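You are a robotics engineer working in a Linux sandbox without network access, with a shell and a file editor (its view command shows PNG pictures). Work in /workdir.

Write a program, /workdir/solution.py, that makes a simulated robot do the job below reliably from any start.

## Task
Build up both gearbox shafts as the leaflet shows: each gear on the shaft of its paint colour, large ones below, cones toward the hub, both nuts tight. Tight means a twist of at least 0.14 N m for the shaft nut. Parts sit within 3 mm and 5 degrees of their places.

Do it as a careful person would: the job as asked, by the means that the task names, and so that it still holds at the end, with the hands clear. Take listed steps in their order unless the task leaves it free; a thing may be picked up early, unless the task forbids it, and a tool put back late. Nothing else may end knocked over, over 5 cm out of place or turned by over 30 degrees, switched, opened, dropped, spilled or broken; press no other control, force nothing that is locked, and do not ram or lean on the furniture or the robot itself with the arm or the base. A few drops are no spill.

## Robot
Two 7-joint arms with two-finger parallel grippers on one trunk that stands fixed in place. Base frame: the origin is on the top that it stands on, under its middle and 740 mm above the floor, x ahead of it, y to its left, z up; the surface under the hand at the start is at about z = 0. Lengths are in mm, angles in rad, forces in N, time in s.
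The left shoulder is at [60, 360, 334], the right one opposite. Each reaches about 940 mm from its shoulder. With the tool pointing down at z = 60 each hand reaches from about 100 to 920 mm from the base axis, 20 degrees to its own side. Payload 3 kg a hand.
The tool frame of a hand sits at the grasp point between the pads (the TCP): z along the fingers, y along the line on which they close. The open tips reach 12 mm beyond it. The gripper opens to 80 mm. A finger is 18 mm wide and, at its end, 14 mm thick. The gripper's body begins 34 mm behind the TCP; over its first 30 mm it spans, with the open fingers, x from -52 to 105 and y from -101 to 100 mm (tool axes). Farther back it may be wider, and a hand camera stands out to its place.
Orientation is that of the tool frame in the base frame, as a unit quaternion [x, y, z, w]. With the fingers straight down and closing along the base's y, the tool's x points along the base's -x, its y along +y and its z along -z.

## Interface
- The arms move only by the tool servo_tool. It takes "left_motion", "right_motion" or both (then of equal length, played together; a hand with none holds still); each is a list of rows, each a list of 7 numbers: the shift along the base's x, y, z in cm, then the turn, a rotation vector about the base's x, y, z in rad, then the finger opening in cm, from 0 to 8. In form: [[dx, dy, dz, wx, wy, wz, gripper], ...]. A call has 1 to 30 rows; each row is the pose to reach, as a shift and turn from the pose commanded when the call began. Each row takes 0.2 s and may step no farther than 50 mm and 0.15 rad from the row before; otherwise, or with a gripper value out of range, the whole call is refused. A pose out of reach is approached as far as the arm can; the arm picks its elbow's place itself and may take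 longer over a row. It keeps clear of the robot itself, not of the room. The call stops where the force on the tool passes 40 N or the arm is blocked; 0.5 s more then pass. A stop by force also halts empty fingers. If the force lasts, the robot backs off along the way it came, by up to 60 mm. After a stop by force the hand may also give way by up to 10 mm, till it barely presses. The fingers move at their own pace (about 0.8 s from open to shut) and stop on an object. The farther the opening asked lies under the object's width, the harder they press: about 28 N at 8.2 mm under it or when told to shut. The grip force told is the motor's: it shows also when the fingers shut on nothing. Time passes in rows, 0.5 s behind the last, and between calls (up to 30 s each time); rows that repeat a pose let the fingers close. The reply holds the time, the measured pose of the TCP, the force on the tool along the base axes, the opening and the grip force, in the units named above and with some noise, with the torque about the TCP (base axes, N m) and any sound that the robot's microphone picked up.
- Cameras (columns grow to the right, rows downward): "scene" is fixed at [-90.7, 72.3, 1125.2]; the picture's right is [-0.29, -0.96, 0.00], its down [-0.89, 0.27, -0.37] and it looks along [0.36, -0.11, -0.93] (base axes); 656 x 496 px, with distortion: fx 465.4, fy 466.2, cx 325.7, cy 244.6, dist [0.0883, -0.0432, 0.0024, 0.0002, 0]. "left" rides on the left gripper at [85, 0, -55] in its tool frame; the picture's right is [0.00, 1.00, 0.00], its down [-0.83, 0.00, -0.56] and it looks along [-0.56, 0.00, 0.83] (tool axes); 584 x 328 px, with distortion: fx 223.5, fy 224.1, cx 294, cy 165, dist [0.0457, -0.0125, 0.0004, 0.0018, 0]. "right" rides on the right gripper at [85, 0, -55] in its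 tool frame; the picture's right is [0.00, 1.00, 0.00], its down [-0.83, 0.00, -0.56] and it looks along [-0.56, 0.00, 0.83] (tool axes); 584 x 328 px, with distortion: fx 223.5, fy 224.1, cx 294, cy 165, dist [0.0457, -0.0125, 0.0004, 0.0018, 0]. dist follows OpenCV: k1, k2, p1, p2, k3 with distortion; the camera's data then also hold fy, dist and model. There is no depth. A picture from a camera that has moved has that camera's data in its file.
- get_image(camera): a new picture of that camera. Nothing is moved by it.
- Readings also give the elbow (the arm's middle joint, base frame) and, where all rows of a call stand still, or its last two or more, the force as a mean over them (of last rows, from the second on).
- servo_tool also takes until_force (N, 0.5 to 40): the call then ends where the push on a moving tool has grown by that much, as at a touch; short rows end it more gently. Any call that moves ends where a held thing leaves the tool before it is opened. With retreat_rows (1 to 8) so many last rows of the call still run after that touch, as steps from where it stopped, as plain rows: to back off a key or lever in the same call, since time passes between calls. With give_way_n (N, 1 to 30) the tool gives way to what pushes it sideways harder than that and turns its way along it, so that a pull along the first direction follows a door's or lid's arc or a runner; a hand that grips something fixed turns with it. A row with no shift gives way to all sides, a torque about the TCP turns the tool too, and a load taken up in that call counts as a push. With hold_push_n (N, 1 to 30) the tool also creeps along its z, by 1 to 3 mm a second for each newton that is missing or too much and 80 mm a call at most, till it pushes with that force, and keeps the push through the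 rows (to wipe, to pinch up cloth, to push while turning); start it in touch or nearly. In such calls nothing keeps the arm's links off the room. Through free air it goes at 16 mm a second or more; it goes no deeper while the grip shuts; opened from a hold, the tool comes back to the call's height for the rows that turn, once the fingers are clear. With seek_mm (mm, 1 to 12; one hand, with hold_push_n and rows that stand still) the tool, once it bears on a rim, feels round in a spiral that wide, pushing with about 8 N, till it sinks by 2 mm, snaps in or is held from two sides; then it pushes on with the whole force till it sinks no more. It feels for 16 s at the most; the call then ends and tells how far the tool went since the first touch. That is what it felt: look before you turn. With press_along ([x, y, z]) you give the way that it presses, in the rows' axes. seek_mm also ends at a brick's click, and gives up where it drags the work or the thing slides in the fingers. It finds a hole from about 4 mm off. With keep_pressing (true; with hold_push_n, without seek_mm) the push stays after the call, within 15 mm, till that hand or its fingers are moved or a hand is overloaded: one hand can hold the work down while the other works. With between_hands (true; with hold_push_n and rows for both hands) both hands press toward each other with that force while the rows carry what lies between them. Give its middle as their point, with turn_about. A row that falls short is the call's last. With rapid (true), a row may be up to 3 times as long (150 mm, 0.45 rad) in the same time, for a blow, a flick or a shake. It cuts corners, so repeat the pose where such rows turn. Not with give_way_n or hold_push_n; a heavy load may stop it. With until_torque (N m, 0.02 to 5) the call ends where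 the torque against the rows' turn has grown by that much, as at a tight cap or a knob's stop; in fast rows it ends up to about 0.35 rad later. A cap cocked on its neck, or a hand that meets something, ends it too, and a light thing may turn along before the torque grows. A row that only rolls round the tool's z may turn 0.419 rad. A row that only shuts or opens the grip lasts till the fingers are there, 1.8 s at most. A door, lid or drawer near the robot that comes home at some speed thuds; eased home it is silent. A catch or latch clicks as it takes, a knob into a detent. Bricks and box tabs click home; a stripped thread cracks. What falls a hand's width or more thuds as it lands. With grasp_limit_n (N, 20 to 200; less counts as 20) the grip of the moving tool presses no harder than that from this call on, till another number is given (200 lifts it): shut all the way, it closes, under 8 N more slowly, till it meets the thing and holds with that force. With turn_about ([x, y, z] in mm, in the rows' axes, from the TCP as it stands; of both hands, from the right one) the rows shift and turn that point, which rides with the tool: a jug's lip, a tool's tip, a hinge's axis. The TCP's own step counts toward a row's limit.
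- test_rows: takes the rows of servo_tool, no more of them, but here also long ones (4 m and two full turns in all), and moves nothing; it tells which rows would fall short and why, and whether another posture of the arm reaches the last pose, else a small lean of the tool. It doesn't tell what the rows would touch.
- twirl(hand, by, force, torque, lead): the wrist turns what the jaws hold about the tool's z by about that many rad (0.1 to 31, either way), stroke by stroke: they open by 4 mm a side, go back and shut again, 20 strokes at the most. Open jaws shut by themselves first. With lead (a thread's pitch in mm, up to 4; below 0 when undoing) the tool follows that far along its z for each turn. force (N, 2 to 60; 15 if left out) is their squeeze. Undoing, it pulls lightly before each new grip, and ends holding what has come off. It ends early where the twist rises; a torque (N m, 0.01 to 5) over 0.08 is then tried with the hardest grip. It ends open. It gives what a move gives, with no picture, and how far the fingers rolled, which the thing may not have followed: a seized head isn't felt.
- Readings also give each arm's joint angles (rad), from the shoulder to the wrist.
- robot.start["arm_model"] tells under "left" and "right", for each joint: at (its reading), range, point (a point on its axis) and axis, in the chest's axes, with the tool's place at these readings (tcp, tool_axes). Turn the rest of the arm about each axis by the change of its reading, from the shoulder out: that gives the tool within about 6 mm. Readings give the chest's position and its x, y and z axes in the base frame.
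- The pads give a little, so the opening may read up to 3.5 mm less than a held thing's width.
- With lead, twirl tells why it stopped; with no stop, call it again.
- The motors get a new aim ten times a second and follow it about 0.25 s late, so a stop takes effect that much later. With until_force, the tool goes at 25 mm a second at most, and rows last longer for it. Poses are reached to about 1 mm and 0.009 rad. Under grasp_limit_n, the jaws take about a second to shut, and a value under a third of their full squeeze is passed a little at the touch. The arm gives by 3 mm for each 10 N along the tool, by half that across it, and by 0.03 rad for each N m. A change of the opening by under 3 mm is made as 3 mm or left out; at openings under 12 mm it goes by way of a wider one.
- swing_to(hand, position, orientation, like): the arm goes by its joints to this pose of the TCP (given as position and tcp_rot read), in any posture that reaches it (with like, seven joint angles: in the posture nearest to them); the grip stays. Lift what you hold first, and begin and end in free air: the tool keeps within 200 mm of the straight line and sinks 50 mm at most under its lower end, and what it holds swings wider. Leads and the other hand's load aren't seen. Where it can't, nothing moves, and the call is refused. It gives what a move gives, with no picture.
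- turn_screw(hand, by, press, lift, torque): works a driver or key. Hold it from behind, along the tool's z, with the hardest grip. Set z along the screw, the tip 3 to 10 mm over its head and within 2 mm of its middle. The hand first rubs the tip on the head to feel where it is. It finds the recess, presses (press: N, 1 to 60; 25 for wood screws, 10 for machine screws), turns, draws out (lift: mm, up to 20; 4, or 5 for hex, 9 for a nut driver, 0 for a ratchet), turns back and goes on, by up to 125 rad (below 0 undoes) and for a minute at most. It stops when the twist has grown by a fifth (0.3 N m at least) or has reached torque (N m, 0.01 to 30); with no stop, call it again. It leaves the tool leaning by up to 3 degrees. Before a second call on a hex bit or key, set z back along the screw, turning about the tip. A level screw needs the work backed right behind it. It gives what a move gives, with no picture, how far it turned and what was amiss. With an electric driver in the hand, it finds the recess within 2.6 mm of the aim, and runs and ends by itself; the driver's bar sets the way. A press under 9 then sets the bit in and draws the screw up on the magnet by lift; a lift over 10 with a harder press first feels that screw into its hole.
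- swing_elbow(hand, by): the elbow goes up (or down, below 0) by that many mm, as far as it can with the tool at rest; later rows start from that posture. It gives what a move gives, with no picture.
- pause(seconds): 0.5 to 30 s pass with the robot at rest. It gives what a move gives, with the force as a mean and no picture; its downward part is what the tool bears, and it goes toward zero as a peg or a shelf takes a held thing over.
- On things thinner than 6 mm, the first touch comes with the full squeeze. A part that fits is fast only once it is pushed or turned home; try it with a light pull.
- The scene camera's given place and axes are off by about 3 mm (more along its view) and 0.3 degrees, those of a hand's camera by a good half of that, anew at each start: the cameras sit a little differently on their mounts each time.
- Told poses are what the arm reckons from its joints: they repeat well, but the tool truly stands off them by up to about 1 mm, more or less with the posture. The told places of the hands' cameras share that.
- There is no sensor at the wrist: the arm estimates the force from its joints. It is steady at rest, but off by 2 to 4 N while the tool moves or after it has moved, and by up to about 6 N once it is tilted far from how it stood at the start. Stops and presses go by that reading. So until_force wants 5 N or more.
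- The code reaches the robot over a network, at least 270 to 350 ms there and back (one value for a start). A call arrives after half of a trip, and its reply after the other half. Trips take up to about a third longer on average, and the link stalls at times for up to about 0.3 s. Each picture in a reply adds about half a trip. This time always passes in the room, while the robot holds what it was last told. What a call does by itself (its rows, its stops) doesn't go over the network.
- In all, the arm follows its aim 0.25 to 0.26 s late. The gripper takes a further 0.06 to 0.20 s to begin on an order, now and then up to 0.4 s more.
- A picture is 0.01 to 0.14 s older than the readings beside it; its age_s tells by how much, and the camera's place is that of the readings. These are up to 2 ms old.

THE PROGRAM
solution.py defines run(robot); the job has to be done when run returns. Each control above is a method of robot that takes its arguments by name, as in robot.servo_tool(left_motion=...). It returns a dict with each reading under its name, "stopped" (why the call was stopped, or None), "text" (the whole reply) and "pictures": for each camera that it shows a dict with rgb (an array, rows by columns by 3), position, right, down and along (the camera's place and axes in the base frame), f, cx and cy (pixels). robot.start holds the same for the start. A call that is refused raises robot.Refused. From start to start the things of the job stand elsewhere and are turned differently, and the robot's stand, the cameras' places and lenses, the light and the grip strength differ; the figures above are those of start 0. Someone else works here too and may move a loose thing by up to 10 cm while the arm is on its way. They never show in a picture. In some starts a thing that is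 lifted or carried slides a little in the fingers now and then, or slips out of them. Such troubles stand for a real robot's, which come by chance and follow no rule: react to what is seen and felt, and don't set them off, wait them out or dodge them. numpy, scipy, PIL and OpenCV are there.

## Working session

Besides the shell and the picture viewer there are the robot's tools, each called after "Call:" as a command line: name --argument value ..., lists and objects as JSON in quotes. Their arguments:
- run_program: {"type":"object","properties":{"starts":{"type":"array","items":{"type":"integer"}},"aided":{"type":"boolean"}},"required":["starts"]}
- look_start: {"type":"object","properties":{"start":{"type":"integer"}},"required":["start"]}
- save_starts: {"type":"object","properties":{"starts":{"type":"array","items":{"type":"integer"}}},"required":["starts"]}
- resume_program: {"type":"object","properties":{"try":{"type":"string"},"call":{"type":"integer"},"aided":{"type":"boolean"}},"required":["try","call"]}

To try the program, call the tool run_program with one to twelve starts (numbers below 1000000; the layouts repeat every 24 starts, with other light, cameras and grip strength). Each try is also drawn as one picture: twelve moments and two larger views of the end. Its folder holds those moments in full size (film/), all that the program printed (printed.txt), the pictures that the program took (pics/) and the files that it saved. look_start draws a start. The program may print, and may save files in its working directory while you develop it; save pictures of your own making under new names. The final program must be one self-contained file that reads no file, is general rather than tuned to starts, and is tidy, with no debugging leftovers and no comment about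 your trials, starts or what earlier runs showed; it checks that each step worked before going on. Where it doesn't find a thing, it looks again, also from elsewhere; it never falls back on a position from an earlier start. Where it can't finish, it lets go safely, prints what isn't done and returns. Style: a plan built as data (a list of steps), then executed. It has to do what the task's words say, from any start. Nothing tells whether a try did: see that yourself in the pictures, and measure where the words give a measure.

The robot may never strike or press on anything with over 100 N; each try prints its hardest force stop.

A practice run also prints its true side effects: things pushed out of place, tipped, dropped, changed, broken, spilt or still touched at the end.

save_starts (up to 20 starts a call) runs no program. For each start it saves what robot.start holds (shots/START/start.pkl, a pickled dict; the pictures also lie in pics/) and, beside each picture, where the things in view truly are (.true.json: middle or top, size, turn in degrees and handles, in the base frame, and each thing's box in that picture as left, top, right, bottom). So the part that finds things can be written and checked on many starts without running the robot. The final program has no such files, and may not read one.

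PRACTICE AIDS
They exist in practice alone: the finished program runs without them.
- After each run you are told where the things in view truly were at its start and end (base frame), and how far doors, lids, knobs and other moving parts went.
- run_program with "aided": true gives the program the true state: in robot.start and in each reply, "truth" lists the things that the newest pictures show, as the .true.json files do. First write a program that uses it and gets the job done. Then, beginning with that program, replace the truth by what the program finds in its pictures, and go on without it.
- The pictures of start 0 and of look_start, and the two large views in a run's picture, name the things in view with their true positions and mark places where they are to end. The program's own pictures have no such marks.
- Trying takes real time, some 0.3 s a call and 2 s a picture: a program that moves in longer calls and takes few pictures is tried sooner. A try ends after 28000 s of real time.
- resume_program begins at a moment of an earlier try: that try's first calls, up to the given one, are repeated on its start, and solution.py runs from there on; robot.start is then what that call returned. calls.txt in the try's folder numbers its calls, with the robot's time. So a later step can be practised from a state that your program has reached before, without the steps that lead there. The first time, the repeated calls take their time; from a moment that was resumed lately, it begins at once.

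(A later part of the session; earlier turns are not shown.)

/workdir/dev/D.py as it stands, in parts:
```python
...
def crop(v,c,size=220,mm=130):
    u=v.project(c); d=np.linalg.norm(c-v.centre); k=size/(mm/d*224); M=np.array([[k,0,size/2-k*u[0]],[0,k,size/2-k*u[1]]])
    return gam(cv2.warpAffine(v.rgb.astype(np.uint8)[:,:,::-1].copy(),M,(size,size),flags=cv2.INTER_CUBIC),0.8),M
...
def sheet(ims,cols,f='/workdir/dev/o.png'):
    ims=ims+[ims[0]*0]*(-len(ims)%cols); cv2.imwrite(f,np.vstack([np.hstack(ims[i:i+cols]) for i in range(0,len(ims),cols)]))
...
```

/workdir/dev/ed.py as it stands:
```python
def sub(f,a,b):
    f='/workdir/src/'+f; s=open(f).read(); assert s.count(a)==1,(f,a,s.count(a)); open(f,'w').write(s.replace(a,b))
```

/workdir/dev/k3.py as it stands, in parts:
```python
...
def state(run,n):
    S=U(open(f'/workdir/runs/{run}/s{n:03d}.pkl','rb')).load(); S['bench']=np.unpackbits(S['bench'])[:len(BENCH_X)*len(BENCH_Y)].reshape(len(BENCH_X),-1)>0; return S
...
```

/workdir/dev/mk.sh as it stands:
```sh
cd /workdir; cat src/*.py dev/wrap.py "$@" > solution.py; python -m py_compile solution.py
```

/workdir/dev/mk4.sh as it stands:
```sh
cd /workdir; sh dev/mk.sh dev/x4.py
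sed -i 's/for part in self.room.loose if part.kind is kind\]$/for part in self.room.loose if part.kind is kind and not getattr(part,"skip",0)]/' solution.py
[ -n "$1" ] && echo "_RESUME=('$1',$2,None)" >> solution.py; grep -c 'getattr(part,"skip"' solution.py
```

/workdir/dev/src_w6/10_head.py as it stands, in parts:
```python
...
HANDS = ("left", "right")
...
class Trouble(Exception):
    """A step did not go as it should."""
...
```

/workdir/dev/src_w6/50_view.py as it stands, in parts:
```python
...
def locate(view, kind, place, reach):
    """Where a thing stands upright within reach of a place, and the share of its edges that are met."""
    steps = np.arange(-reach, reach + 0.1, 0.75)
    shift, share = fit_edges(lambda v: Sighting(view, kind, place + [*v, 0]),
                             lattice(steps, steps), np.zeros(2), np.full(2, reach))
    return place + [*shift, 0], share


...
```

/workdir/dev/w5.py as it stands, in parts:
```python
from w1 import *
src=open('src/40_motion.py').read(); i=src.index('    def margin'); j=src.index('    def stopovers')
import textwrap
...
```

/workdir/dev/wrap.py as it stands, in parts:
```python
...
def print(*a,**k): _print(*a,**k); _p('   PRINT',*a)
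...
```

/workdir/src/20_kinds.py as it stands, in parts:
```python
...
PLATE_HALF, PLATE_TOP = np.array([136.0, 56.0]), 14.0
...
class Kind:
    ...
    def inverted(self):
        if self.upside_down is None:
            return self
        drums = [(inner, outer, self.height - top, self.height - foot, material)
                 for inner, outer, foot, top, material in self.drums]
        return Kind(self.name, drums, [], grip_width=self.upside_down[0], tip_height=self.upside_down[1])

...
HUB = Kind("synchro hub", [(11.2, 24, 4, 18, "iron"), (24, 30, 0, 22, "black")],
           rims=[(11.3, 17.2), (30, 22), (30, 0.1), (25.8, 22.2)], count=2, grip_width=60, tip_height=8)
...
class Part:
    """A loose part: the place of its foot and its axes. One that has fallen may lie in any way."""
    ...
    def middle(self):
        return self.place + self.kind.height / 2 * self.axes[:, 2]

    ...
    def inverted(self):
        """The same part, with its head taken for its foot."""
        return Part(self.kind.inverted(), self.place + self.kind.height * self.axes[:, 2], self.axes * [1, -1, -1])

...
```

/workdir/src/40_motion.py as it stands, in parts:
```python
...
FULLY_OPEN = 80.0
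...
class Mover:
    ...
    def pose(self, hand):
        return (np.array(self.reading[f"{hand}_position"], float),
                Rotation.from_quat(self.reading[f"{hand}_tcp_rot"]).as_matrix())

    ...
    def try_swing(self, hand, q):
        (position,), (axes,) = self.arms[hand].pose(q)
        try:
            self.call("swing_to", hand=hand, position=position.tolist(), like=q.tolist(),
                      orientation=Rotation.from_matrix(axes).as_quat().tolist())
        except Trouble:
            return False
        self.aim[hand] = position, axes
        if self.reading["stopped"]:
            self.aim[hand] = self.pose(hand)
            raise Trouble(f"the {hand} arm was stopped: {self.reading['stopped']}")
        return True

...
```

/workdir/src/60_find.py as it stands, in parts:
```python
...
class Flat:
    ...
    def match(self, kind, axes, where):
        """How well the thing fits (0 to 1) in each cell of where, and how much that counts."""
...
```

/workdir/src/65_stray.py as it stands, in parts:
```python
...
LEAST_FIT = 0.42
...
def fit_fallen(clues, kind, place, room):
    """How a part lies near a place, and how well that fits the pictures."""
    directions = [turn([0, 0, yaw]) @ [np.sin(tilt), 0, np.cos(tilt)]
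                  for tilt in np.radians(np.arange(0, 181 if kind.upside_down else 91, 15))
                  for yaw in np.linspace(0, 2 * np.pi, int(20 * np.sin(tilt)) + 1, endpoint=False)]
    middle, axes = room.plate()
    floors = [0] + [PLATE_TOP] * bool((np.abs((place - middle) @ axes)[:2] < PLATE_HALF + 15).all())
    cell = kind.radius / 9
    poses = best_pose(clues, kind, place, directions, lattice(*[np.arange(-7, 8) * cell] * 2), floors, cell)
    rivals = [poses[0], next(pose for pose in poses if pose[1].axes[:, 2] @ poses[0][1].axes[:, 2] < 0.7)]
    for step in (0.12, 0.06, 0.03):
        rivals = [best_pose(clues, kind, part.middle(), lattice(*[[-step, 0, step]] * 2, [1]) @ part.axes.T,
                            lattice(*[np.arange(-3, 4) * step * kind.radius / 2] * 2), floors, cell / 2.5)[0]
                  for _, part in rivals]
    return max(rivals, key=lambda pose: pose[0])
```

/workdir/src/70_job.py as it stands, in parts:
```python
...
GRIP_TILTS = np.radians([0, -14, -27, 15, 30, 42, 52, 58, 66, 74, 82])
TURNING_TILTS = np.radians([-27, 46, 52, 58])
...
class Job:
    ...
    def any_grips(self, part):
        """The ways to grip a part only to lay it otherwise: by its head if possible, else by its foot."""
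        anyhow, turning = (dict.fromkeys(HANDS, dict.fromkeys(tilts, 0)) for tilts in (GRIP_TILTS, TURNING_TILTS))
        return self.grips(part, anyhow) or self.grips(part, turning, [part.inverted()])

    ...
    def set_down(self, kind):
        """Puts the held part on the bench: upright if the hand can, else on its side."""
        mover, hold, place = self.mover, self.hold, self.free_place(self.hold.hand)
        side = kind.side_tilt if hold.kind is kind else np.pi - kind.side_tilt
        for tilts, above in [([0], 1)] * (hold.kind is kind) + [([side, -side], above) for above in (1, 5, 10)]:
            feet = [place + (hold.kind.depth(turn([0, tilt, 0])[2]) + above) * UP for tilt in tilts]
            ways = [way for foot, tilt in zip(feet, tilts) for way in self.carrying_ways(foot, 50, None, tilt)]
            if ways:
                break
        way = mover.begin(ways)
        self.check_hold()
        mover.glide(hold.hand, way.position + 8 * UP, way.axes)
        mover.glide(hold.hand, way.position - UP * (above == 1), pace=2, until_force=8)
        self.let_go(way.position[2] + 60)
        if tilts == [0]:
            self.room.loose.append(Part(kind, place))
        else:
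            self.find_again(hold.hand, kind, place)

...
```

```bash
cd /workdir; for s in 152 153 154 155; do echo "== $s"; cat runs/051_start$s/printed.txt | head -20; done; grep -n "## recover" runs/051_start154/log.txt
```

```text
== 152
78 small yellow gear lies [318. -82.  14.] tilt 0 OK off [0.1 0.3] tilt 1 26
116 shaft nut lies [321. 114.  21.] tilt 180 again(the shaft nut has slipped out of the fingers) slip OK off [0.6 1. ] tilt 1 102
228 synchro ring lies [503. 467.   4.] tilt 0 OK off [-1.2  1.1] tilt 1 23
265 large blue gear lies [283. 225.  20.] tilt 10 OK off [ 0.1 -0.2] tilt 3 27
303 bearing lies [401.  87.  22.] tilt 2 OK off [-0.   0.1] tilt 2 27
342 synchro hub  FAIL no synchro hub is to be seen 146
trouble the large yellow gear has slipped out of the fingers
== 153
81 synchro ring lies [262. -11.   4.] tilt 0 OK off [0.1 0.4] tilt 1 30
121 large blue gear lies [ 373. -281.   14.] tilt 178 again(the right arm was stopped: stopped (right hand): the held thing left the tool; the commanded pose is now the measured one) slip OK off [ 0.3 -0.1] tilt 1 57
192 small blue gear  FAIL no small blue gear is to be seen 84
287 bearing lies [279. -27.  13.] tilt 13 OK off [ 0.3 -0.1] tilt 2 31
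330 shaft nut lies [258.   6.  14.] tilt 103 OK off [0.1 0.8] tilt 4 87
429 small yellow gear lies [266.  89.  14.] tilt 180 again(no hand finds a clear way there) again(no hand finds a clear way there) again(no hand finds a clear way there) again(no hand finds a clear way there) 17
459 synchro hub lies [ 438. -193.   11.] tilt 0 OK? 26
497 large yellow gear lies [273.  26.  20.] tilt 9 OK? 29
== 154
84 bearing lies [276. -65.   7.] tilt 0 OK off [-0.3 -0.7] tilt 1 29
123 large blue gear lies [491. -94.  14.] tilt 180 OK off [-1.1 -0.2] tilt 1 80
217 small yellow gear lies [ 509. -107.   15.] tilt 178 again(no hand finds a clear way there) again(no hand finds a clear way there) again(no hand finds a clear way there) again(no hand finds a clear way there) 30
261 synchro ring lies [439. -20.   9.] tilt 13 OK off [-0.1 -0.5] tilt 3 30
303 synchro hub lies [242. -88.  11.] tilt 0 OK? 40
356 shaft nut lies [ 402. -218.   14.] tilt 101 OK? again(the right arm was stopped: stopped (right hand): the held thing left the tool; the commanded pose is now the measured one) slip OK? 123
trouble the large yellow gear has slipped out of the fingers
== 155
79 bearing lies [249.  88.   7.] tilt 0 OK off [ 0.1 -1.1] tilt 1 24
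116 small yellow gear lies [483. 193.  15.] tilt 178 OK off [0.3 0.6] tilt 4 67
194 small blue gear lies [406. 157.  22.] tilt 47 OK off [ 0.7 -0.8] tilt 1 39
245 shaft nut lies [373.  -6.  11.] tilt 154 FAIL no hand can get at the shaft nut 11
trouble the synchro ring has slipped out of the fingers
278 synchro hub lies [271. 105.  11.] tilt 0 OK off [-0.1 -1.3] tilt 1 31
324 large blue gear lies [277. 249.  14.] tilt 178 OK off [0.5 1.1] tilt 3 64
402 large yellow gear lies [ 437. -133.   14.] tilt 178 FAIL the large yellow gear could not be gripped 250
116:## recover bearing call 84
180:## recover large blue gear call 123
327:## recover small yellow gear call 217
403:## recover synchro ring call 261
467:## recover synchro hub call 303
554:## recover shaft nut call 356
```

```bash
cd /workdir; awk '/## recover small yellow gear call 217/{f=1} f{print; n++} n>70{exit}' runs/051_start154/log.txt | cut -c1-220
```

```text
## recover small yellow gear call 217
    218  470.2 swing_ r [591.1  -0.8 255.4] [-0.1 -0.4 -3.2] 76.2   
    219  472.6 swing_ r [ 474.9 -184.4  164.5] [-1.5  0.6 -2.6] 76.2   
   way 3 right 60 yaw -57 tilt 0 [ 0.4   0.01 -0.    2.56  0.    0.57  1.4 ] 
    220 pic [ 85.56   1.09 -55.95]
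    221  476.1 swing_ r [ 475.1 -184.2  164.7] [-0.8  0.6 -1.8] 76.2   
   way 3 right 61 yaw 23 tilt 0 [ 0.4   0.01 -0.    2.56  0.    0.57 -0.  ] [-0.1  0.   0.1 -0.   0.   0.  -0. ]
    222 pic [ 85.14   1.   -55.37]
    223  479.5 swing_ r [ 474.7 -183.9  165.2] [-1.5  1.  -1.6] 76.2   
   way 3 right 61 yaw 103 tilt 0 [ 0.4   0.01 -0.    2.56  0.    0.57 -1.4 ] [-0.11 -0.    0.11  0.   -0.   -0.    0.  ]
    224 pic [ 84.89   0.55 -55.31]
    225  482.9 swing_ r [ 474.7 -183.9  164.8] [-0.6 -0.5  0.3] 76.2   
   way 3 right 60 yaw -177 tilt 0 [ 0.4   0.01 -0.    2.56  0.    0.57 -2.8 ] [-0.13 -0.    0.13  0.    0.   -0.   -0.  ]
    226 pic [ 85.21   0.69 -55.39]
    227  488.2 swing_ r [ 475.5 -184.1  230.4] [-0.7  0.7 -3.6] 76.2   
   way 3 right 61 yaw 23 tilt 0 [ 0.4  -0.14 -0.    2.52  0.    0.76 -0.  ] 
    228 pic [ 85.45   0.82 -55.34]
   found 2 [('bearing', 586, -296, 0.84), ('nchro hub', 510, -104, 0.61)]
   loc bearing 0.77 [ 587.18 -296.24    0.  ] []
   fallen small yellow gear 1.23 [ 509.05 -105.99   14.51] [ 0.03  0.   -1.  ] []
   fallen small yellow gear -0.03 [373.53 131.69  40.11] [-0.83  0.34  0.44] []
   fallen small yellow gear 0.01 [293.19 -31.34  28.99] [-0.65 -0.75  0.03] []
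    229  497.1 swing_ r [ 509.4 -106.2  164.7] [-1.5  0.   0.4] 76.2   
   way 2 right 60 yaw -51 tilt 0 [ 0.51  0.17 -0.    2.34  0.    0.64  1.4 ] 
    230 pic [ 85.5    0.33 -55.22]
    231  500.6 swing_ r [ 509.  -105.6  165.2] [-0.5  1.8  0. ] 76.2   
   way 3 right 61 yaw 29 tilt 0 [ 0.51  0.17  0.    2.34  0.    0.64 -0.  ] 
    232 pic [ 85.6    0.69 -55.33]
    233  504.0 swing_ r [ 509.  -105.7  165. ] [-0.3  2.  -2.7] 76.2   
   way 2 right 61 yaw 110 tilt 0 [ 0.51  0.17 -0.    2.34  0.    0.64 -1.4 ] 
    234 pic [ 85.26   1.05 -55.64]
    235  507.4 swing_ r [ 509.1 -105.8  164.7] [-0.5  0.6 -1.1] 76.2   
   way 2 right 60 yaw -170 tilt 0 [ 0.51  0.17 -0.    2.34  0.    0.64 -2.8 ] 
    236 pic [ 85.15   1.07 -55.43]
    237  512.7 swing_ r [ 509.3 -106.3  230.2] [-0.7 -0.6 -1.8] 76.2   
   way 2 right 61 yaw 29 tilt 0 [ 0.51  0.04 -0.    2.3   0.    0.8  -0.  ] 
    238 pic [ 85.42   0.94 -55.36]
   found 2 [('shaft nut', 492, 46, 0.91), ('nchro hub', 510, -106, 0.7)]
   loc shaft nut 0.95 [491.08  47.72   0.  ] []
   fallen small yellow gear 1.22 [ 509.48 -106.52   14.87] [ 0.03  0.03 -1.  ] []
   fallen small yellow gear -0.04 [377.19 135.69  42.15] [ 0.08 -0.58 -0.81] []
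   fallen small yellow gear 0.01 [363.38  -6.06  42.85] [ 0.41 -0.48 -0.78] []
    239  523.2 swing_ r [ 237.6 -816.6  368.6] [ 0.1 -0.3 -2.1] 76.2   
    240  524.4 servo_ l [237.4 816.  368.9] [-0.9  1.2 -1.7] 76.2   
    241  528.6 swing_ l [524.9 203.7 238.3] [-0.9  1.3 -1.1] 76.2   
    242  531.2 swing_ l [ 491.4 -124.1   67.9] [-0.3  1.2 -1.1] 76.2   
   way 47 left 35 yaw -135 tilt 48 [ 1.21  0.84 -0.22  1.6  -0.74  1.1  -0.83] 
    243 pic [ 86.6   -0.3  -53.52]
   shows True []
    244  534.7 servo_ l [ 506.9 -108.7   20.5] [-1.1  0.9  0.4] 76.2   
    245  536.1 servo_ l [ 507.6 -107.7   18.1] [-0.7  1.   0.4] 76.2   
    246  538.0 servo_ l [ 507.5 -107.7   18. ] [-0.5  0.9  0.2] 59.2   
    247  539.4 servo_ l [ 491.4 -123.2   68.3] [ 0.4  0.7 -4.5] 59.2   
   TROUBLE no hand finds a clear way there
   TROUBLE no hand finds a clear way there
   TROUBLE no hand finds a clear way there
   TROUBLE no hand finds a clear way there
   PRINT 217 small yellow gear lies [ 509. -107.   15.] tilt 178 again(no hand finds a clear way there) again(no hand finds a clear way there) again(no hand finds a clear way there) again(no hand finds a clear way there)
    248  541.1 servo_ l [ 491.9 -123.4   68.6] [ 0.5  0.8 -1.6] 76.2   
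    249  542.6 servo_ l [ 492.  -123.2  119.7] [-0.4  1.1 -1.7] 76.2   
    250  544.0 servo_ l [ 492.3 -123.3  119.8] [-0.7  0.8 -1.7] 63.2   
    251  546.7 swing_ l [429.3 333.6 140.4] [-1.4  2.5 -1.1] 63.2   
    252  549.0 swing_ l [494.  520.7  68.9] [-0.2  1.2 -0.7] 63.2   
   way 102 left 48 yaw -30 tilt 0 [-0.35  0.3  -0.    2.52  0.    0.31 -0.88] 
    253 pic [ 85.43   0.16 -53.63]
   found 1 [('chro ring', 494, 524, 0.89)]
   loc synchro ring 0.86 [493.65 523.5    0.  ] [('chro ring', [493.0, 523.0, 4.0], 0, [0.0, 8.0])]
    254  552.8 servo_ l [493.3 524.1  16.3] [-0.1  1.5 -0.4] 63.2   
    255  554.2 servo_ l [493.4 524.5  13.3] [-0.2  1.3 -0.2] 63.2   
    256  556.1 servo_ l [493.4 524.5  13.4] [-0.1  1.4 -0.1] 46.8   
    257  557.5 servo_ l [493.7 520.2  68.4] [-0.4  1.1 -1.3] 46.8   
```

```bash
cd /workdir; awk '/## recover synchro hub call 342/{f=1} f{print; n++} n>48{exit}' runs/051_start152/log.txt | cut -c1-200; cat dev/L.py dev/D.py dev/k3.py dev/k5.py
```

```text
## recover synchro hub call 342
    343  731.2 swing_ r [133.8 -13.8  97.7] [-0.5  1.1 -1.1] 76.0   
    344  733.1 swing_ r [314.9 107.9 164.9] [-2.1 -0.3 -0.4] 76.0   
   way 3 right 60 yaw -19 tilt 0 [ 1.07  0.2  -0.    2.28  0.    0.65  1.4 ] 
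    345 pic [ 85.63  -0.01 -55.06]
    346  736.5 swing_ r [314.4 107.9 164.7] [-0.4 -0.3  1. ] 76.0   
   way 3 right 61 yaw 61 tilt 0 [ 1.07  0.2  -0.    2.28  0.    0.65 -0.  ] 
    347 pic [ 85.28   0.9  -55.21]
    348  740.0 swing_ r [314.1 107.5 164.8] [ 1.1 -0.6 -0.8] 76.0   
   way 3 right 61 yaw 142 tilt 0 [ 1.07  0.21 -0.    2.28  0.    0.65 -1.4 ] 
    349 pic [ 85.32   0.93 -55.26]
    350  743.4 swing_ r [314.4 107.9 165. ] [ 0.   0.  -0.3] 76.0   
   way 3 right 60 yaw -138 tilt 0 [ 1.07  0.21 -0.    2.28  0.    0.65 -2.8 ] 
    351 pic [ 85.41   0.85 -55.46]
    352  748.7 swing_ r [314.  107.8 230.1] [ 0.3  0.  -1.4] 76.0   
   way 3 right 61 yaw 61 tilt 0 [ 1.07  0.09 -0.    2.25  0.    0.81 -0.  ] [ 0.12  0.   -0.12  0.    0.01 -0.   -0.01]
    353 pic [ 85.23   0.25 -55.43]
   found 0 []
   fallen synchro hub 0.12 [359.77 114.2   16.1 ] [-0.16 -0.07  0.98] [('nchro hub', [357.0, 113.0, 23.0], 0, [12.0, 34.0])]
   fallen synchro hub -0.05 [340.07  28.78  30.52] [-0.19 -0.77  0.61] []
   fallen synchro hub -0.09 [362.33  24.78  31.72] [-0.42 -0.79  0.45] []
    354  756.2 swing_ r [340.1  28.7 165. ] [-1.4  1.6  1.9] 76.0   
   way 3 right 60 yaw -26 tilt 0 [ 0.95  0.08 -0.    2.47 -0.    0.6   1.4 ] 
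    355 pic [ 85.33   0.88 -55.43]
    356  759.6 swing_ r [340.1  28.8 165.1] [0.2 0.5 0.5] 76.0   
   way 3 right 61 yaw 54 tilt 0 [ 0.95  0.08 -0.    2.47 -0.    0.6  -0.  ] 
    357 pic [ 85.38   1.02 -55.55]
    358  763.0 swing_ r [339.9  28.8 164.9] [-0.1 -0.5 -1.1] 76.0   
   way 3 right 61 yaw 134 tilt 0 [ 0.95  0.08 -0.    2.47 -0.    0.6  -1.4 ] [-0.14  0.    0.14  0.   -0.02 -0.    0.01]
    359 pic [ 84.89   0.57 -55.17]
    360  766.4 swing_ r [340.1  28.7 165.3] [-0.2 -0.1 -0.5] 76.0   
   way 3 right 60 yaw -145 tilt 0 [ 0.95  0.08 -0.    2.47 -0.    0.6  -2.8 ] 
    361 pic [ 85.32   0.39 -55.29]
    362  771.7 swing_ r [340.   29.4 229.6] [ 0.7 -0.6 -1.6] 76.0   
   way 3 right 61 yaw 54 tilt 0 [ 0.95 -0.06 -0.    2.43 -0.    0.77 -0.  ] 
    363 pic [ 85.15   0.5  -55.43]
   found 1 [('chro ring', 262, 40, 0.85)]
   loc synchro ring 0.77 [260.4   39.25   0.  ] [('chro ring', [260.0, 40.0, 4.0], 0, [0.0, 8.0])]
   fallen synchro hub 0.09 [359.77 114.87  17.62] [-0.23 -0.03  0.97] [('nchro hub', [357.0, 113.0, 23.0], 0, [12.0, 34.0])]
   fallen synchro hub 0.17 [ 123.38 -281.82   19.16] [0.04 0.28 0.96] []
   fallen synchro hub -0.07 [356.12  24.78  44.41] [-0.21  0.98  0.04] []
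    364  779.1 swing_ r [362.8  25.2 165.1] [-1.4  0.   1.8] 76.0   
   way 3 right 60 yaw -28 tilt 0 [ 0.9   0.1  -0.    2.43 -0.    0.61  1.4 ] 
    365 pic [ 85.39   0.64 -55.51]
    366  782.5 swing_ r [362.6  24.9 164.8] [-1.   0.3  0.7] 76.0   
   way 3 right 61 yaw 52 tilt 0 [ 0.9   0.1  -0.    2.43 -0.    0.61 -0.  ] 
    367 pic [ 85.19   1.04 -55.3 ]
    368  785.9 swing_ r [362.4  24.8 165. ] [-0.2 -0.6  0.8] 76.0   
   way 3 right 61 yaw 132 tilt 0 [ 0.9   0.1  -0.    2.43  0.    0.61 -1.4 ] 
import sys,os; sys.path.insert(0,'/workdir/dev')
from cam import *
import json,time
for f in sorted(glob.glob('/workdir/src/*.py')): exec(compile(open(f).read(),f,'exec'))
np.set_printoptions(precision=2,suppress=True,linewidth=170)
TN={'ball bearing':BEARING,'brass synchro ring':RING,'synchro hub':HUB,'shaft nut':NUT,**{f'large {c} marked gear':LARGE[c] for c in LARGE},**{f'small {c} marked gear':SMALL[c] for c in SMALL}}
def LV(path,hand=None):
    p=pickle.load(open(path,'rb')); tool=None
    if hand and 'reading' in p:
        r=p['reading']; tool=(np.array(r[hand+'_position']),Rotation.from_quat(r[hand+'_tcp_rot']).as_matrix(),r[hand+'_grip_width'])
    return View(p,tool=tool)
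def survey_views(run): return [LV(f,f.split('_')[-2]) for f in sorted(glob.glob(f'{run}/survey_*_*.pkl'))]
def truth_of(vs):
    T={}
    for v in vs:
        for t in v.picture['truth']:
            T[t['name'],tuple(np.round(t['centre'][:2],-1))]=t
    return list(T.values())
from types import SimpleNamespace as NS
def draw(s,half=45,size=450,zc=None,text=''):
    v=s.view; pts,px,_=s.outline(); c=s.place+(s.kind.height/2 if zc is None else zc)*s.axes[:,2]
    u=v.project(c); d=np.linalg.norm(c-v.centre); h=half/d*v.picture['f']*1.1; k=-size/2/h
    M=np.array([[k,0,size/2-k*u[0]],[0,k,size/2-k*u[1]]])
    im=gam(cv2.warpAffine((v.rgb*(0.6+0.4*v.free[:,:,None])).astype(np.uint8)[:,:,::-1].copy(),M,(size,size),flags=cv2.INTER_CUBIC),0.7)
    for q in px: cv2.circle(im,tuple(np.round((M@[*q,1])*8).astype(int).tolist()),10,(255,0,255),-1,cv2.LINE_AA,3)
    cv2.putText(im,text,(4,16),0,0.5,(0,255,255),1)
    return im
def PV(run,n):
    p=pickle.load(open(f'{run}/p{n:03d}.pkl','rb')); p['rgb']=cv2.imdecode(p['png'],-1); r=p['reading']; h=p['hand']
    tool=(np.array(r[h+'_position']),Rotation.from_quat(r[h+'_tcp_rot']).as_matrix(),r[h+'_grip_width'])
    v=View(p,p['mount'],(*tool,r[h+'_finger_force']>10)); v.tool=tool; v.hand=h; return v
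def pics(run): return sorted(int(f[-7:-4]) for f in glob.glob(f'{run}/p[0-9][0-9][0-9].pkl'))
def held(v):
    p,R,w=v.tool
    if w>79: return None
    for t in v.picture['truth'] or []:
        if t['name'] in TN and np.linalg.norm(p-t['centre'])<25 and abs(TN[t['name']].grip_width-w)<4: return t
from L import *
class U(pickle.Unpickler):
    def persistent_load(s,p):
        if p[0]=='kind': return [k for k in KINDS if k.name==p[1]][0]
        return globals()[p[0]](**{k:v for k,v in p[1].items() if k in globals()[p[0]].__dataclass_fields__})
def cases(pat='runs/044*'):
    for f in sorted(glob.glob(f'/workdir/{pat}/d[0-9]*.pkl')):
        S=U(open(f,'rb')).load(); run=os.path.dirname(f); S['run']=run; S['id']=run[-3:]+f[-8:-4]
        S['bench']=np.unpackbits(S['bench'])[:len(BENCH_X)*len(BENCH_Y)].reshape(len(BENCH_X),-1)>0
        a,b,c=S['pics']; S['circle']=[n for n in pics(run) if a<n<=b]; S['tour']=[n for n in pics(run) if b<n<=c]
        yield S
def crop(v,c,size=220,mm=130):
    u=v.project(c); d=np.linalg.norm(c-v.centre); k=size/(mm/d*224); M=np.array([[k,0,size/2-k*u[0]],[0,k,size/2-k*u[1]]])
    return gam(cv2.warpAffine(v.rgb.astype(np.uint8)[:,:,::-1].copy(),M,(size,size),flags=cv2.INTER_CUBIC),0.8),M
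def best_views(V,c,n=2):
    ok=[v for v in V if v.shows(v.project(c+np.array([[0,0,0],[25,0,0],[-25,0,0],[0,25,0],[0,-25,0]]))).all()]
    return sorted(ok,key=lambda v:np.linalg.norm(v.centre-c))[:n]
def sheet(ims,cols,f='/workdir/dev/o.png'):
    ims=ims+[ims[0]*0]*(-len(ims)%cols); cv2.imwrite(f,np.vstack([np.hstack(ims[i:i+cols]) for i in range(0,len(ims),cols)]))
if __name__=='__main__':
    ims=[]
    for S in cases():
        t=S['true']
        if t and t['tilt']>5:
            c=np.array(t['centre']); V=[PV(S['run'],n) for n in S['circle']]
            for v in best_views(V,c):
                im,_=crop(v,c); cv2.putText(im,f"{S['id']} {t['tilt']}",(3,14),0,0.5,(0,255,255),1); ims.append(im)
    sheet(ims,6)
from D import *
from k1 import overlay
def state(run,n):
    S=U(open(f'/workdir/runs/{run}/s{n:03d}.pkl','rb')).load(); S['bench']=np.unpackbits(S['bench'])[:len(BENCH_X)*len(BENCH_Y)].reshape(len(BENCH_X),-1)>0; return S
if __name__=='__main__':
  ims=[]
  for run,ns,c,gone in [('046_start109',range(78,87,2),[219,123,7],[223,125]),('046_start83',range(89,98,2),[246,174,7],[294,190])]:
    S=state(run,68); room=S['room']; room.loose=[p for p in room.loose if np.linalg.norm(p.place[:2]-gone)>10]
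    V=[PV('/workdir/runs/'+run,n) for n in ns]; cl=[Clues(v,room,S['bench']) for v in V]
    t=time.time(); f,p=fit_fallen(cl,BEARING,np.array(c,float)+[5,5,4],room); print(f,p.middle(),p.axes[:,2],time.time()-t)
    kind=BEARING
    points = grid(BENCH_X[::2], BENCH_Y[::2]) + (kind.height / 2 + 4) * UP
    odds, seen = zip(*(clue.odds(points, kind) for clue in cl))
    odd = sum(np.clip(each.max(-1), -0.3, 2) for each in odds) / (sum(seen) + 1)
    b=blur(np.float32(odd), 0.3 * kind.radius)
    ims.append(np.hstack([cv2.resize(np.clip(x*255+60,0,255).astype(np.uint8)[::-1,::-1],None,fx=2,fy=2) for x in (odd,b)]))
    cv2.imwrite(f'/workdir/dev/{"ab"[len(ims)-1]}.png',np.hstack([v.rgb[:,:,::-1] for v in (V[1],V[4])]))
  a=np.vstack([cv2.imread('/workdir/dev/a.png'),cv2.imread('/workdir/dev/b.png')]); m=cv2.cvtColor(np.vstack(ims),cv2.COLOR_GRAY2BGR)
  cv2.imwrite('/workdir/dev/o.png',np.vstack([np.pad(a,((0,0),(0,m.shape[1]-a.shape[1]),(0,0))),m]))
from k3 import *
ims=[]
runs=sorted(glob.glob('/workdir/runs/046*'))+sorted(glob.glob('/workdir/runs/040*'))+[f'/workdir/runs/039_start{s}' for s in (100,109,111,92)]
for run in runs[int(sys.argv[1])::2]:
    ss=sorted(int(f[-7:-4]) for f in glob.glob(run+'/s[0-9]*.pkl')); S=state(os.path.basename(run),ss[3]); room=S['room']
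    V=[PV(run,n) for n in pics(run) if n<=ss[1]]; F=[Flat(v,room) for v in V]
    for v in V: v.set_mount(S['mounts'][v.hand])
    bench=S['bench']&~find_mats(F); im=np.dstack([S['bench']*120,bench*120,bench*0]).astype(np.uint8)
    for p in S['room'].loose: cv2.circle(im,(int((p.place[1]-BENCH_Y[0])/2),int((p.place[0]-BENCH_X[0])/2)),3,(0,255,255),-1)
    ims.append(cv2.resize(im[::-1,::-1],None,fx=.5,fy=.5))
    out=[]
    for kind in (BEARING,RING,NUT,HUB):
        gone=[p for p in room.loose if p.kind is kind][-1]
        cl=[Clues(v,replace(room,loose=[p for p in room.loose if p is not gone]),bench) for v in V]
        R=[fit_fallen(cl,kind,p,room) for p in odd_places(cl,kind,3)]
        out.append(kind.name[-4:]+' '+' '.join(f"{f:.2f}"+('*' if np.linalg.norm(p.middle()-gone.middle())<8 else f'@{p.middle()[0]:.0f},{p.middle()[1]:.0f}') for f,p in R))
    print(run[-12:],' | '.join(out),flush=True)
sheet(ims,3,f'/workdir/dev/m{sys.argv[1]}.png')
```

```bash
cd /workdir/dev; cat > k9.py <<'E'
from k3 import *
run='/workdir/runs/051_start152'
V=[PV(run,n) for n in (345,347,349,351,353)]
c=np.array([357,113,23.])
sheet([crop(v,c,330,170)[0] for v in V],3)
for v in V:
    print([ (locate(v,HUB,np.array([359.8,114.2,z]),6)) for z in (12,14)])
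S=state('051_start152',342); print([s.place for s in S['room'].shafts.values()])
E
python k9.py
```

```text
[(array([356.94, 112.8 ,  12.  ]), np.float64(0.7916666666666666)), (array([355.68, 113.08,  14.  ]), np.float64(0.7321428571428571))]
[(array([357.16, 112.57,  12.  ]), np.float64(0.7365269461077845)), (array([356.29, 111.81,  14.  ]), np.float64(0.7245508982035929))]
[(array([357.66, 112.19,  12.  ]), np.float64(0.6951219512195121)), (array([357.7 , 111.63,  14.  ]), np.float64(0.7012195121951219))]
[(array([357.84, 113.51,  12.  ]), np.float64(0.7668711656441718)), (array([357.96, 114.01,  14.  ]), np.float64(0.7239263803680982))]
[(array([357.42, 112.55,  12.  ]), np.float64(0.6946107784431138)), (array([356.74, 111.88,  14.  ]), np.float64(0.7065868263473054))]
[array([360.18, 180.32,   0.  ]), array([360.19,  40.29,   0.  ])]
```

View /workdir/dev/o.png

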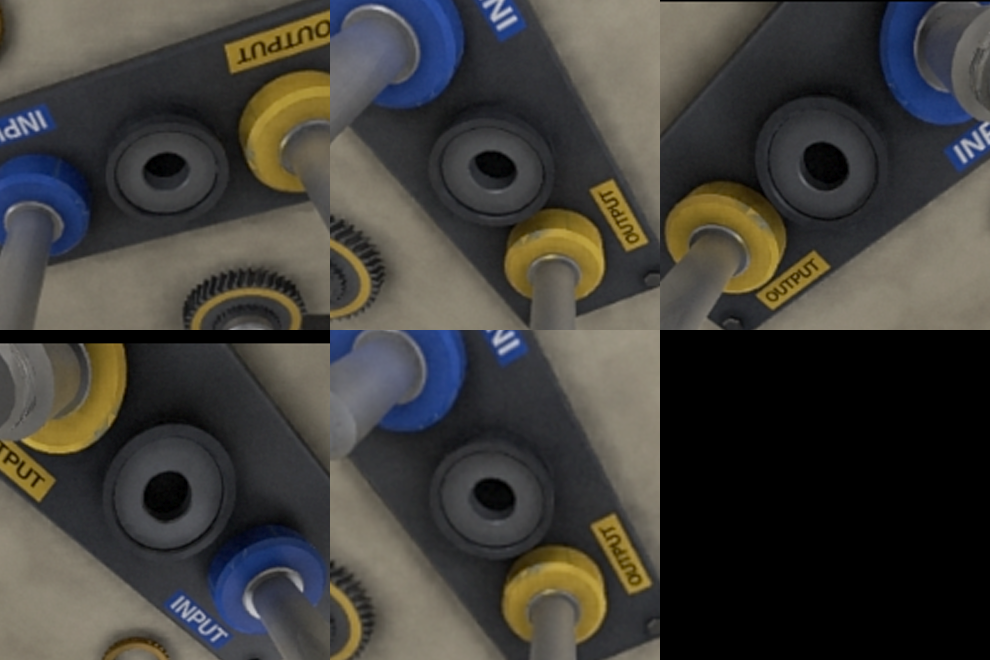

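```bash
cd /workdir; cp -r src dev/src_w7; cat dev/ed.py; cat > /tmp/e1.py <<'E'
import sys; sys.path.insert(0,'/workdir/dev')
from ed import sub
sub('65_stray.py','''                  for _, part in rivals]
    return max(rivals, key=lambda pose: pose[0])''','''                  for _, part in rivals]
    fit, part = max(rivals, key=lambda pose: pose[0])
    if fit < LEAST_FIT and PLATE_TOP in floors:     # a dark part shows on the plate by its edges alone
        foot = np.array([*part.middle()[:2], PLATE_TOP - 1])
        feet, shares = zip(*(locate(clue.view, kind, foot, 7.5) for clue in clues))
        if np.median(shares) > 0.6:
            return np.median(shares), Part(kind, np.median(feet, 0), fallen=True)
    return fit, part''')
sub('70_job.py','''        anyhow, turning = (dict.fromkeys(HANDS, dict.fromkeys(tilts, 0)) for tilts in (GRIP_TILTS, TURNING_TILTS))
        return''','''        if part.axes[2, 2] < -0.9 and part.kind.inverted().grip_width > FULLY_OPEN:
            raise Trouble(f"the {part.kind.name} lies on its head and is too wide for the fingers")
        anyhow = dict.fromkeys(HANDS, dict.fromkeys(GRIP_TILTS, 0))
        turning = dict.fromkeys(HANDS, {tilt: 150 * tilt for tilt in TURNING_TILTS})
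        return''')
sub('70_job.py','for above in (1, 5, 10)]','for above in (1, 5, 10, 16, 24)]')
sub('40_motion.py','''            raise Trouble(f"the {hand} arm was stopped: {self.reading['stopped']}")''','''            raise Trouble(self.reading["stopped"].split(";")[0])''')
E
python /tmp/e1.py; sh dev/mk4.sh 051_start154 217; ls runs/051_start154/calls.txt
```

```text
def sub(f,a,b):
    f='/workdir/src/'+f; s=open(f).read(); assert s.count(a)==1,(f,a,s.count(a)); open(f,'w').write(s.replace(a,b))
1
runs/051_start154/calls.txt
```

Call:
resume_program --try "051_start154" --call 217 --aided true

```text
start 154: the program ran to its end; ended at 637 s after 74 calls; force stops 0; side effects: none; picture: runs/052_start154/film.png
truly, at the start (base frame, mm): ball bearing middle [230.0, 571.0, 7.0], turned -22.0 degrees; large yellow marked gear middle [378.0, 306.0, 14.0], turned -87.0 degrees; brass synchro ring middle [276.0, 103.0, 4.0], turned -151.0 degrees; synchro hub middle [264.0, 295.0, 11.0], turned -152.0 degrees; brass synchro ring middle [493.0, 523.0, 4.0], turned -91.0 degrees; small yellow marked gear middle [364.0, -149.0, 14.0], turned 156.0 degrees; large blue marked gear middle [471.0, -155.0, 14.0], turned 27.0 degrees; brass synchro ring middle [196.0, 192.0, 4.0], turned -5.0 degrees; synchro hub middle [487.0, 169.0, 11.0], turned 8.0 degrees; brass synchro ring middle [420.0, -341.0, 4.0], turned -177.0 degrees; small blue marked gear middle [486.0, 349.0, 14.0], turned 164.0 degrees; shaft nut middle [492.0, 48.0, 7.0], turned 3.0 degrees; leaflet middle [692.0, 139.0, 133.0], turned -88.0 degrees
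truly, at the end (base frame, mm): ball bearing middle [230.0, 571.0, 7.0], turned -22.0 degrees; large yellow marked gear middle [378.0, 306.0, 14.0], turned -87.0 degrees; brass synchro ring middle [276.0, 103.0, 4.0], turned -151.0 degrees; synchro hub middle [264.0, 295.0, 11.0], turned -152.0 degrees; brass synchro ring middle [493.0, 523.0, 4.0], turned -91.0 degrees; small yellow marked gear middle [494.0, 278.0, 30.0], turned 80.0 degrees; ball bearing middle [588.0, -296.0, 7.0], turned -49.0 degrees; synchro hub middle [487.0, 169.0, 11.0], turned 8.0 degrees; brass synchro ring middle [420.0, -341.0, 4.0], turned -177.0 degrees; small blue marked gear middle [542.0, 380.0, 14.0], turned 164.0 degrees; shaft nut middle [492.0, 48.0, 7.0], turned 3.0 degrees; shaft nut middle [237.0, -25.0, 7.0], turned -178.0 degrees; leaflet middle [692.0, 139.0, 133.0], turned -88.0 degrees
217 small yellow gear lies [ 510. -106.   14.] tilt 180 OK off [-0.2 -0.2] tilt 1 73
```

```bash
cd /workdir; sh dev/mk4.sh 051_start152 342
```

```text
1
```

Call:
resume_program --try "051_start152" --call 342 --aided true

```text
start 152: the program ran to its end; ended at 957 s after 111 calls; force stops 0; side effects: gs hub0 is still touched; picture: runs/053_start152/film.png
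truly, at the start (base frame, mm): ball bearing middle [261.0, 388.0, 7.0], turned 35.0 degrees; large yellow marked gear middle [506.0, 127.0, 14.0], turned 18.0 degrees; brass synchro ring middle [369.0, 426.0, 4.0], turned -113.0 degrees; synchro hub middle [196.0, 197.0, 11.0], turned -127.0 degrees; brass synchro ring middle [452.0, 518.0, 4.0], turned 101.0 degrees; small yellow marked gear middle [400.0, -252.0, 14.0], turned -88.0 degrees; ball bearing middle [153.0, 92.0, 7.0], turned -32.0 degrees; large blue marked gear middle [445.0, -45.0, 14.0], turned 103.0 degrees; brass synchro ring middle [95.0, 0.0, 4.0], turned 56.0 degrees; synchro hub middle [154.0, -243.0, 11.0], turned 53.0 degrees; brass synchro ring middle [260.0, 40.0, 4.0], turned 100.0 degrees; small blue marked gear middle [149.0, 517.0, 14.0], turned 146.0 degrees; shaft nut middle [400.0, 307.0, 7.0], turned 164.0 degrees; shaft nut middle [430.0, -130.0, 7.0], turned -10.0 degrees; leaflet middle [681.0, 112.0, 133.0], turned -89.0 degrees
truly, at the end (base frame, mm): ball bearing middle [261.0, 388.0, 7.0], turned 35.0 degrees; large yellow marked gear middle [506.0, 127.0, 14.0], turned 18.0 degrees; brass synchro ring middle [369.0, 426.0, 4.0], turned -113.0 degrees; synchro hub middle [193.0, -834.0, 355.0], turned 25.0 degrees; brass synchro ring middle [538.0, 472.0, 4.0], turned 159.0 degrees; small yellow marked gear middle [508.0, -281.0, 14.0], turned 147.0 degrees; ball bearing middle [156.0, 88.0, 7.0], turned 96.0 degrees; large blue marked gear middle [461.0, -135.0, 14.0], turned -143.0 degrees; brass synchro ring middle [95.0, 0.0, 4.0], turned 56.0 degrees; synchro hub middle [154.0, -243.0, 11.0], turned 53.0 degrees; brass synchro ring middle [260.0, 40.0, 4.0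], turned 100.0 degrees; shaft nut middle [400.0, 307.0, 7.0], turned 164.0 degrees; shaft nut middle [211.0, -86.0, 13.0], turned -98.0 degrees
342 synchro hub lies [357. 112.  24.] tilt 0 FAIL no synchro hub is to be seen 111
```

```bash
cd /workdir; grep -v " pic \[" runs/053_start152/log.txt | cut -c1-200 | head -90
```

```text
## recover synchro hub call 342
    343  731.9 swing_ r [410.1 131.  262.6] [-1.2 -0.2 -0.7] 76.0   
    344  733.2 swing_ r [313.6 107.4 164.9] [-0.1  0.4 -0.8] 76.0   
   way 3 right 60 yaw -19 tilt 0 [ 1.07  0.21 -0.    2.28 -0.    0.65  1.4 ] 
    346  736.6 swing_ r [314.4 107.2 165.1] [-0.6  0.2  0.9] 76.0   
   way 3 right 61 yaw 61 tilt 0 [ 1.07  0.21 -0.    2.28 -0.    0.65 -0.  ] 
    348  740.0 swing_ r [313.9 107.7 165.2] [ 1.3 -0.3 -0.7] 76.0   
   way 3 right 61 yaw 142 tilt 0 [ 1.07  0.21 -0.    2.28 -0.    0.65 -1.4 ] 
    350  743.4 swing_ r [314.2 107.3 165.1] [ 0.1 -0.7 -0.5] 76.0   
   way 3 right 60 yaw -138 tilt 0 [ 1.07  0.21 -0.    2.28 -0.    0.65 -2.8 ] 
    352  748.7 swing_ r [314.  107.9 230.3] [ 0.3  0.8 -1.7] 76.0   
   way 3 right 61 yaw 61 tilt 0 [ 1.07  0.09 -0.    2.25 -0.    0.81 -0.  ] [ 0.1   0.   -0.1   0.    0.02 -0.   -0.01]
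   found 0 []
   loc synchro hub 0.82 [356.41 112.94  13.  ] [('nchro hub', [357.0, 113.0, 23.0], 0, [12.0, 34.0])]
   loc synchro hub 0.71 [356.54 112.24  13.  ] [('nchro hub', [357.0, 113.0, 23.0], 0, [12.0, 34.0])]
   loc synchro hub 0.61 [357.9  112.01  13.  ] [('nchro hub', [357.0, 113.0, 23.0], 0, [12.0, 34.0])]
   loc synchro hub 0.75 [358.06 113.51  13.  ] [('nchro hub', [357.0, 113.0, 23.0], 0, [12.0, 34.0])]
   loc synchro hub 0.75 [356.78 112.35  13.  ] [('nchro hub', [357.0, 113.0, 23.0], 0, [12.0, 34.0])]
   fallen synchro hub 0.75 [356.78 112.35  24.  ] [0. 0. 1.] [('nchro hub', [357.0, 113.0, 23.0], 0, [12.0, 34.0])]
   loc synchro hub 0.33 [342.77  36.78  13.  ] []
   loc synchro hub 0.37 [359.49  37.65  13.  ] []
   loc synchro hub 0.33 [342.89  21.63  13.  ] []
   loc synchro hub 0.34 [343.74  32.94  13.  ] []
   loc synchro hub 0.39 [358.79  37.73  13.  ] []
   fallen synchro hub -0.05 [350.25  28.78  31.41] [-0.63 -0.76 -0.17] []
   loc synchro hub 0.34 [367.61  29.3   13.  ] []
   loc synchro hub 0.25 [368.69  24.34  13.  ] []
   loc synchro hub 0.32 [358.3   24.86  13.  ] []
   loc synchro hub 0.3 [359.51  28.31  13.  ] []
   loc synchro hub 0.31 [359.24  34.55  13.  ] []
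   fallen synchro hub -0.09 [362.33  24.78  31.72] [-0.42 -0.79  0.45] []
    354  757.4 servo_ r [314.  107.8 230.2] [ 0.2  0.8 -1.7] 79.9   
    355  759.0 swing_ r [309.6 111.9 103.1] [-0.6 -0.4  0.8] 79.9   
   way 24 right 41 yaw 90 tilt 0 [ 1.08  0.34 -0.    2.29  0.    0.5  -0.49] 
    356  761.8 servo_ r [309.9 112.6  54.9] [-0.4  0.6  1.5] 79.9   
    357  764.8 servo_ r [309.9 112.6  33.9] [-0.1  0.7  2.2] 79.9   
    358  770.6 servo_ r [209.5 112.   33.2] [ 0.6  0.4 -3.9] 79.9   
    359  772.0 servo_ r [209.3 112.1 103. ] [-0.6 -0.4 -4.9] 79.9   
    360  775.3 swing_ r [256.8 112.8 164.3] [-0.7 -0.6 -5.3] 79.9   
   way 3 right 60 yaw -13 tilt 0 [ 1.18  0.16 -0.    2.35 -0.    0.63  1.4 ] 
    362  778.7 swing_ r [257.1 112.5 164.5] [-0.7  0.1 -2.9] 79.9   
   way 3 right 61 yaw 67 tilt 0 [ 1.18  0.16 -0.    2.35 -0.    0.63 -0.  ] 
    364  782.1 swing_ r [256.4 112.5 164.2] [-0.8  0.7 -2.8] 79.9   
   way 3 right 61 yaw 148 tilt 0 [ 1.18  0.16 -0.    2.35 -0.    0.63 -1.4 ] 
    366  785.5 swing_ r [256.8 112.5 164.6] [-0.5 -0.5 -3.1] 79.9   
   way 3 right 60 yaw -132 tilt 0 [ 1.18  0.16 -0.    2.35 -0.    0.63 -2.8 ] 
    368  790.8 swing_ r [256.7 112.3 229.8] [-0.2  0.5 -3.7] 79.9   
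   way 3 right 61 yaw 67 tilt 0 [ 1.18  0.03 -0.    2.32 -0.    0.79 -0.  ] 
   found 2 [('chro ring', 262, 40, 0.81), ('bearing', 156, 88, 0.73)]
   loc bearing 0.89 [155.69  87.6    0.  ] [('l bearing', [156.0, 88.0, 7.0], 0, [0.0, 14.0])]
   loc synchro ring 0.82 [260.14  39.43   0.  ] [('chro ring', [260.0, 40.0, 4.0], 0, [0.0, 8.0])]
   fallen synchro hub 1.43 [464.48 208.2   11.  ] [0. 0. 1.] []
   fallen synchro hub 1.48 [487.45 202.22  11.  ] [0. 0. 1.] []
   fallen synchro hub 0.94 [578.03 435.95  20.09] [-0.16  0.28  0.95] []
    370  797.9 swing_ r [ 610.9 -304.8  474.2] [-2.3 -1.2 -3.1] 79.6   
    371  800.8 swing_ r [ 236.6 -816.7  367.5] [ 1.5  0.  -3.6] 79.9   
    372  804.3 swing_ l [487.  202.  165.2] [ 0.4  1.  -0.5] 62.6   
   way 2 left 60 yaw 60 tilt 0 [0.35 0.02 0.   2.54 0.   0.58 1.4 ] [-0.29 -0.    0.28  0.   -0.01 -0.    0.02]
    374  807.7 swing_ l [487.4 202.7 165. ] [-1.6  0.2 -1.4] 62.6   
   way 3 left 61 yaw -20 tilt 0 [ 0.35  0.02  0.    2.54  0.    0.58 -0.  ] [-0.3  -0.    0.29  0.   -0.   -0.    0.  ]
    376  811.1 swing_ l [487.3 201.9 164.7] [ 0.2  1.1 -0.1] 62.6   
   way 2 left 61 yaw -100 tilt 0 [ 0.35  0.02  0.    2.54  0.    0.58 -1.4 ] [-0.31  0.    0.31 -0.   -0.01  0.    0.01]
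    378  814.5 swing_ l [486.9 202.3 164.8] [ 0.4 -0.1 -1.2] 62.6   
   way 2 left 60 yaw 179 tilt 0 [ 0.35  0.02  0.    2.54  0.    0.58 -2.8 ] [-0.32 -0.    0.32  0.   -0.01 -0.    0.01]
    380  819.8 swing_ l [487.  202.4 229.9] [-0.5  1.6 -1.1] 62.6   
   way 2 left 61 yaw -20 tilt 0 [ 0.35 -0.12  0.    2.5   0.    0.76 -0.  ] 
   found 1 [('llow gear', 506, 126, 0.89)]
   loc large yellow gear 0.76 [506.12 127.29   0.  ] [('rked gear', [506.0, 127.0, 14.0], 0, [0.0, 27.0])]
   loc synchro hub 0.0 [372.27 108.93  13.  ] []
   loc synchro hub 0.3 [380.4  110.21  13.  ] []
   loc synchro hub 0.28 [365.14 111.95  13.  ] []
   loc synchro hub 0.25 [366.05 108.87  13.  ] []
   loc synchro hub 0.21 [372.1  104.74  13.  ] []
   fallen synchro hub 0.01 [372.27 108.93  44.99] [0.61 0.56 0.56] []
   loc synchro hub 0.0 [359.22  28.33  13.  ] []
   loc synchro hub 0.31 [361.8   35.49  13.  ] []
   loc synchro hub 0.43 [357.    39.11  13.  ] []
   loc synchro hub 0.4 [357.02  36.87  13.  ] []
   loc synchro hub 0.32 [359.8   34.98  13.  ] []
   fallen synchro hub -0.01 [359.22  28.33  27.52] [ 0.41 -0.48  0.77] []
   loc synchro hub 0.0 [357.52 112.65  13.  ] []
   loc synchro hub 0.29 [361.52 110.36  13.  ] []
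   loc synchro hub 0.23 [351.89 119.98  13.  ] []
   loc synchro hub 0.12 [360.92 120.7   13.  ] []
   loc synchro hub 0.28 [361.56 105.5   13.  ] []
   fallen synchro hub 0.04 [357.52 112.65  31.22] [0.65 0.54 0.54] []
    382  828.2 swing_ l [464.9 208.5 165. ] [-0.9 -0.3 -1.7] 62.6   
   way 3 left 60 yaw 60 tilt 0 [ 0.36 -0.04  0.    2.62  0.    0.56  1.4 ] [-0.13  0.    0.13 -0.    0.01  0.   -0.01]
    384  831.6 swing_ l [464.1 207.9 165.1] [-0.8  0.  -0.5] 62.6   
   way 3 left 61 yaw -21 tilt 0 [ 0.36 -0.04  0.    2.62  0.    0.56 -0.  ] 
```

```bash
cd /workdir; cat > dev/k10.py <<'E'
import glob,re,numpy as np
for f in sorted(glob.glob('/workdir/runs/0[3-9]*/log.txt')):
    prev=None; step=''
    L=open(f).read().split('\n')
    for i,l in enumerate(L):
        if l.startswith('##'): step=l
        m=re.match(r'\s+(\d+)\s+[\d.]+ servo_ (\w) \[([^\]]*)\] \[([^\]]*)\] ([\d.]+)',l)
        if m:
            p=np.array(m[3].split(),float)
            if prev is not None and abs(p[2]-prev[2])<4 and p[2]<50 and np.hypot(*(p-prev)[:2])>30 and float(m[5])>78:
                way=[x for x in L[max(0,i-6):i] if ' way ' in x]
                print(f[14:-8],m[1],step[:50],prev,p,m[4],way[-1].split('[')[0] if way else '')
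            prev=p
        elif 'swing_' in l: prev=None
E
python dev/k10.py | cut -c1-190 | awk '{k=$1$4$5$6; c[k]++; if(c[k]<=2) print}'
```

```text
045_start91 286 ## put a synchro ring on the blue shaft call 277 0 [129.1 251.5  16. ] [129.  150.8  16.7]  1.5 -0.2  0.7    way 1 left 31 yaw -60 tilt 52 
047_start139 258 ## put a synchro ring on the blue shaft call 249 4 [133.8 248.   16.8] [ 84.2 161.7  16.4]  1.2 -1.9  3.6    way 2 left 29 yaw -60 tilt 52 
051_start152 153 ## recover shaft nut call 116 [288.  183.9  41.1] [240.3 154.9  41.4] 1.6 1.7 2.8    way 43 right 40 yaw 0 tilt 0 
051_start155 446 ## recover large yellow gear call 402 [ 412.  -175.5   38.6] [ 361.3 -262.    38.1]  0.6 -2.  -0.8    way 108 left 50 yaw -30 tilt 0 
051_start155 474 ## recover large yellow gear call 402 [ 474.4 -126.6   38.9] [ 388.3 -176.2   39.5] 2.3 1.8 2.5    way 129 right 58 yaw 120 tilt 15 
053_start152 358 ## recover synchro hub call 342 [309.9 112.6  33.9] [209.5 112.   33.2]  0.6  0.4 -3.9    way 24 right 41 yaw 90 tilt 0 
```

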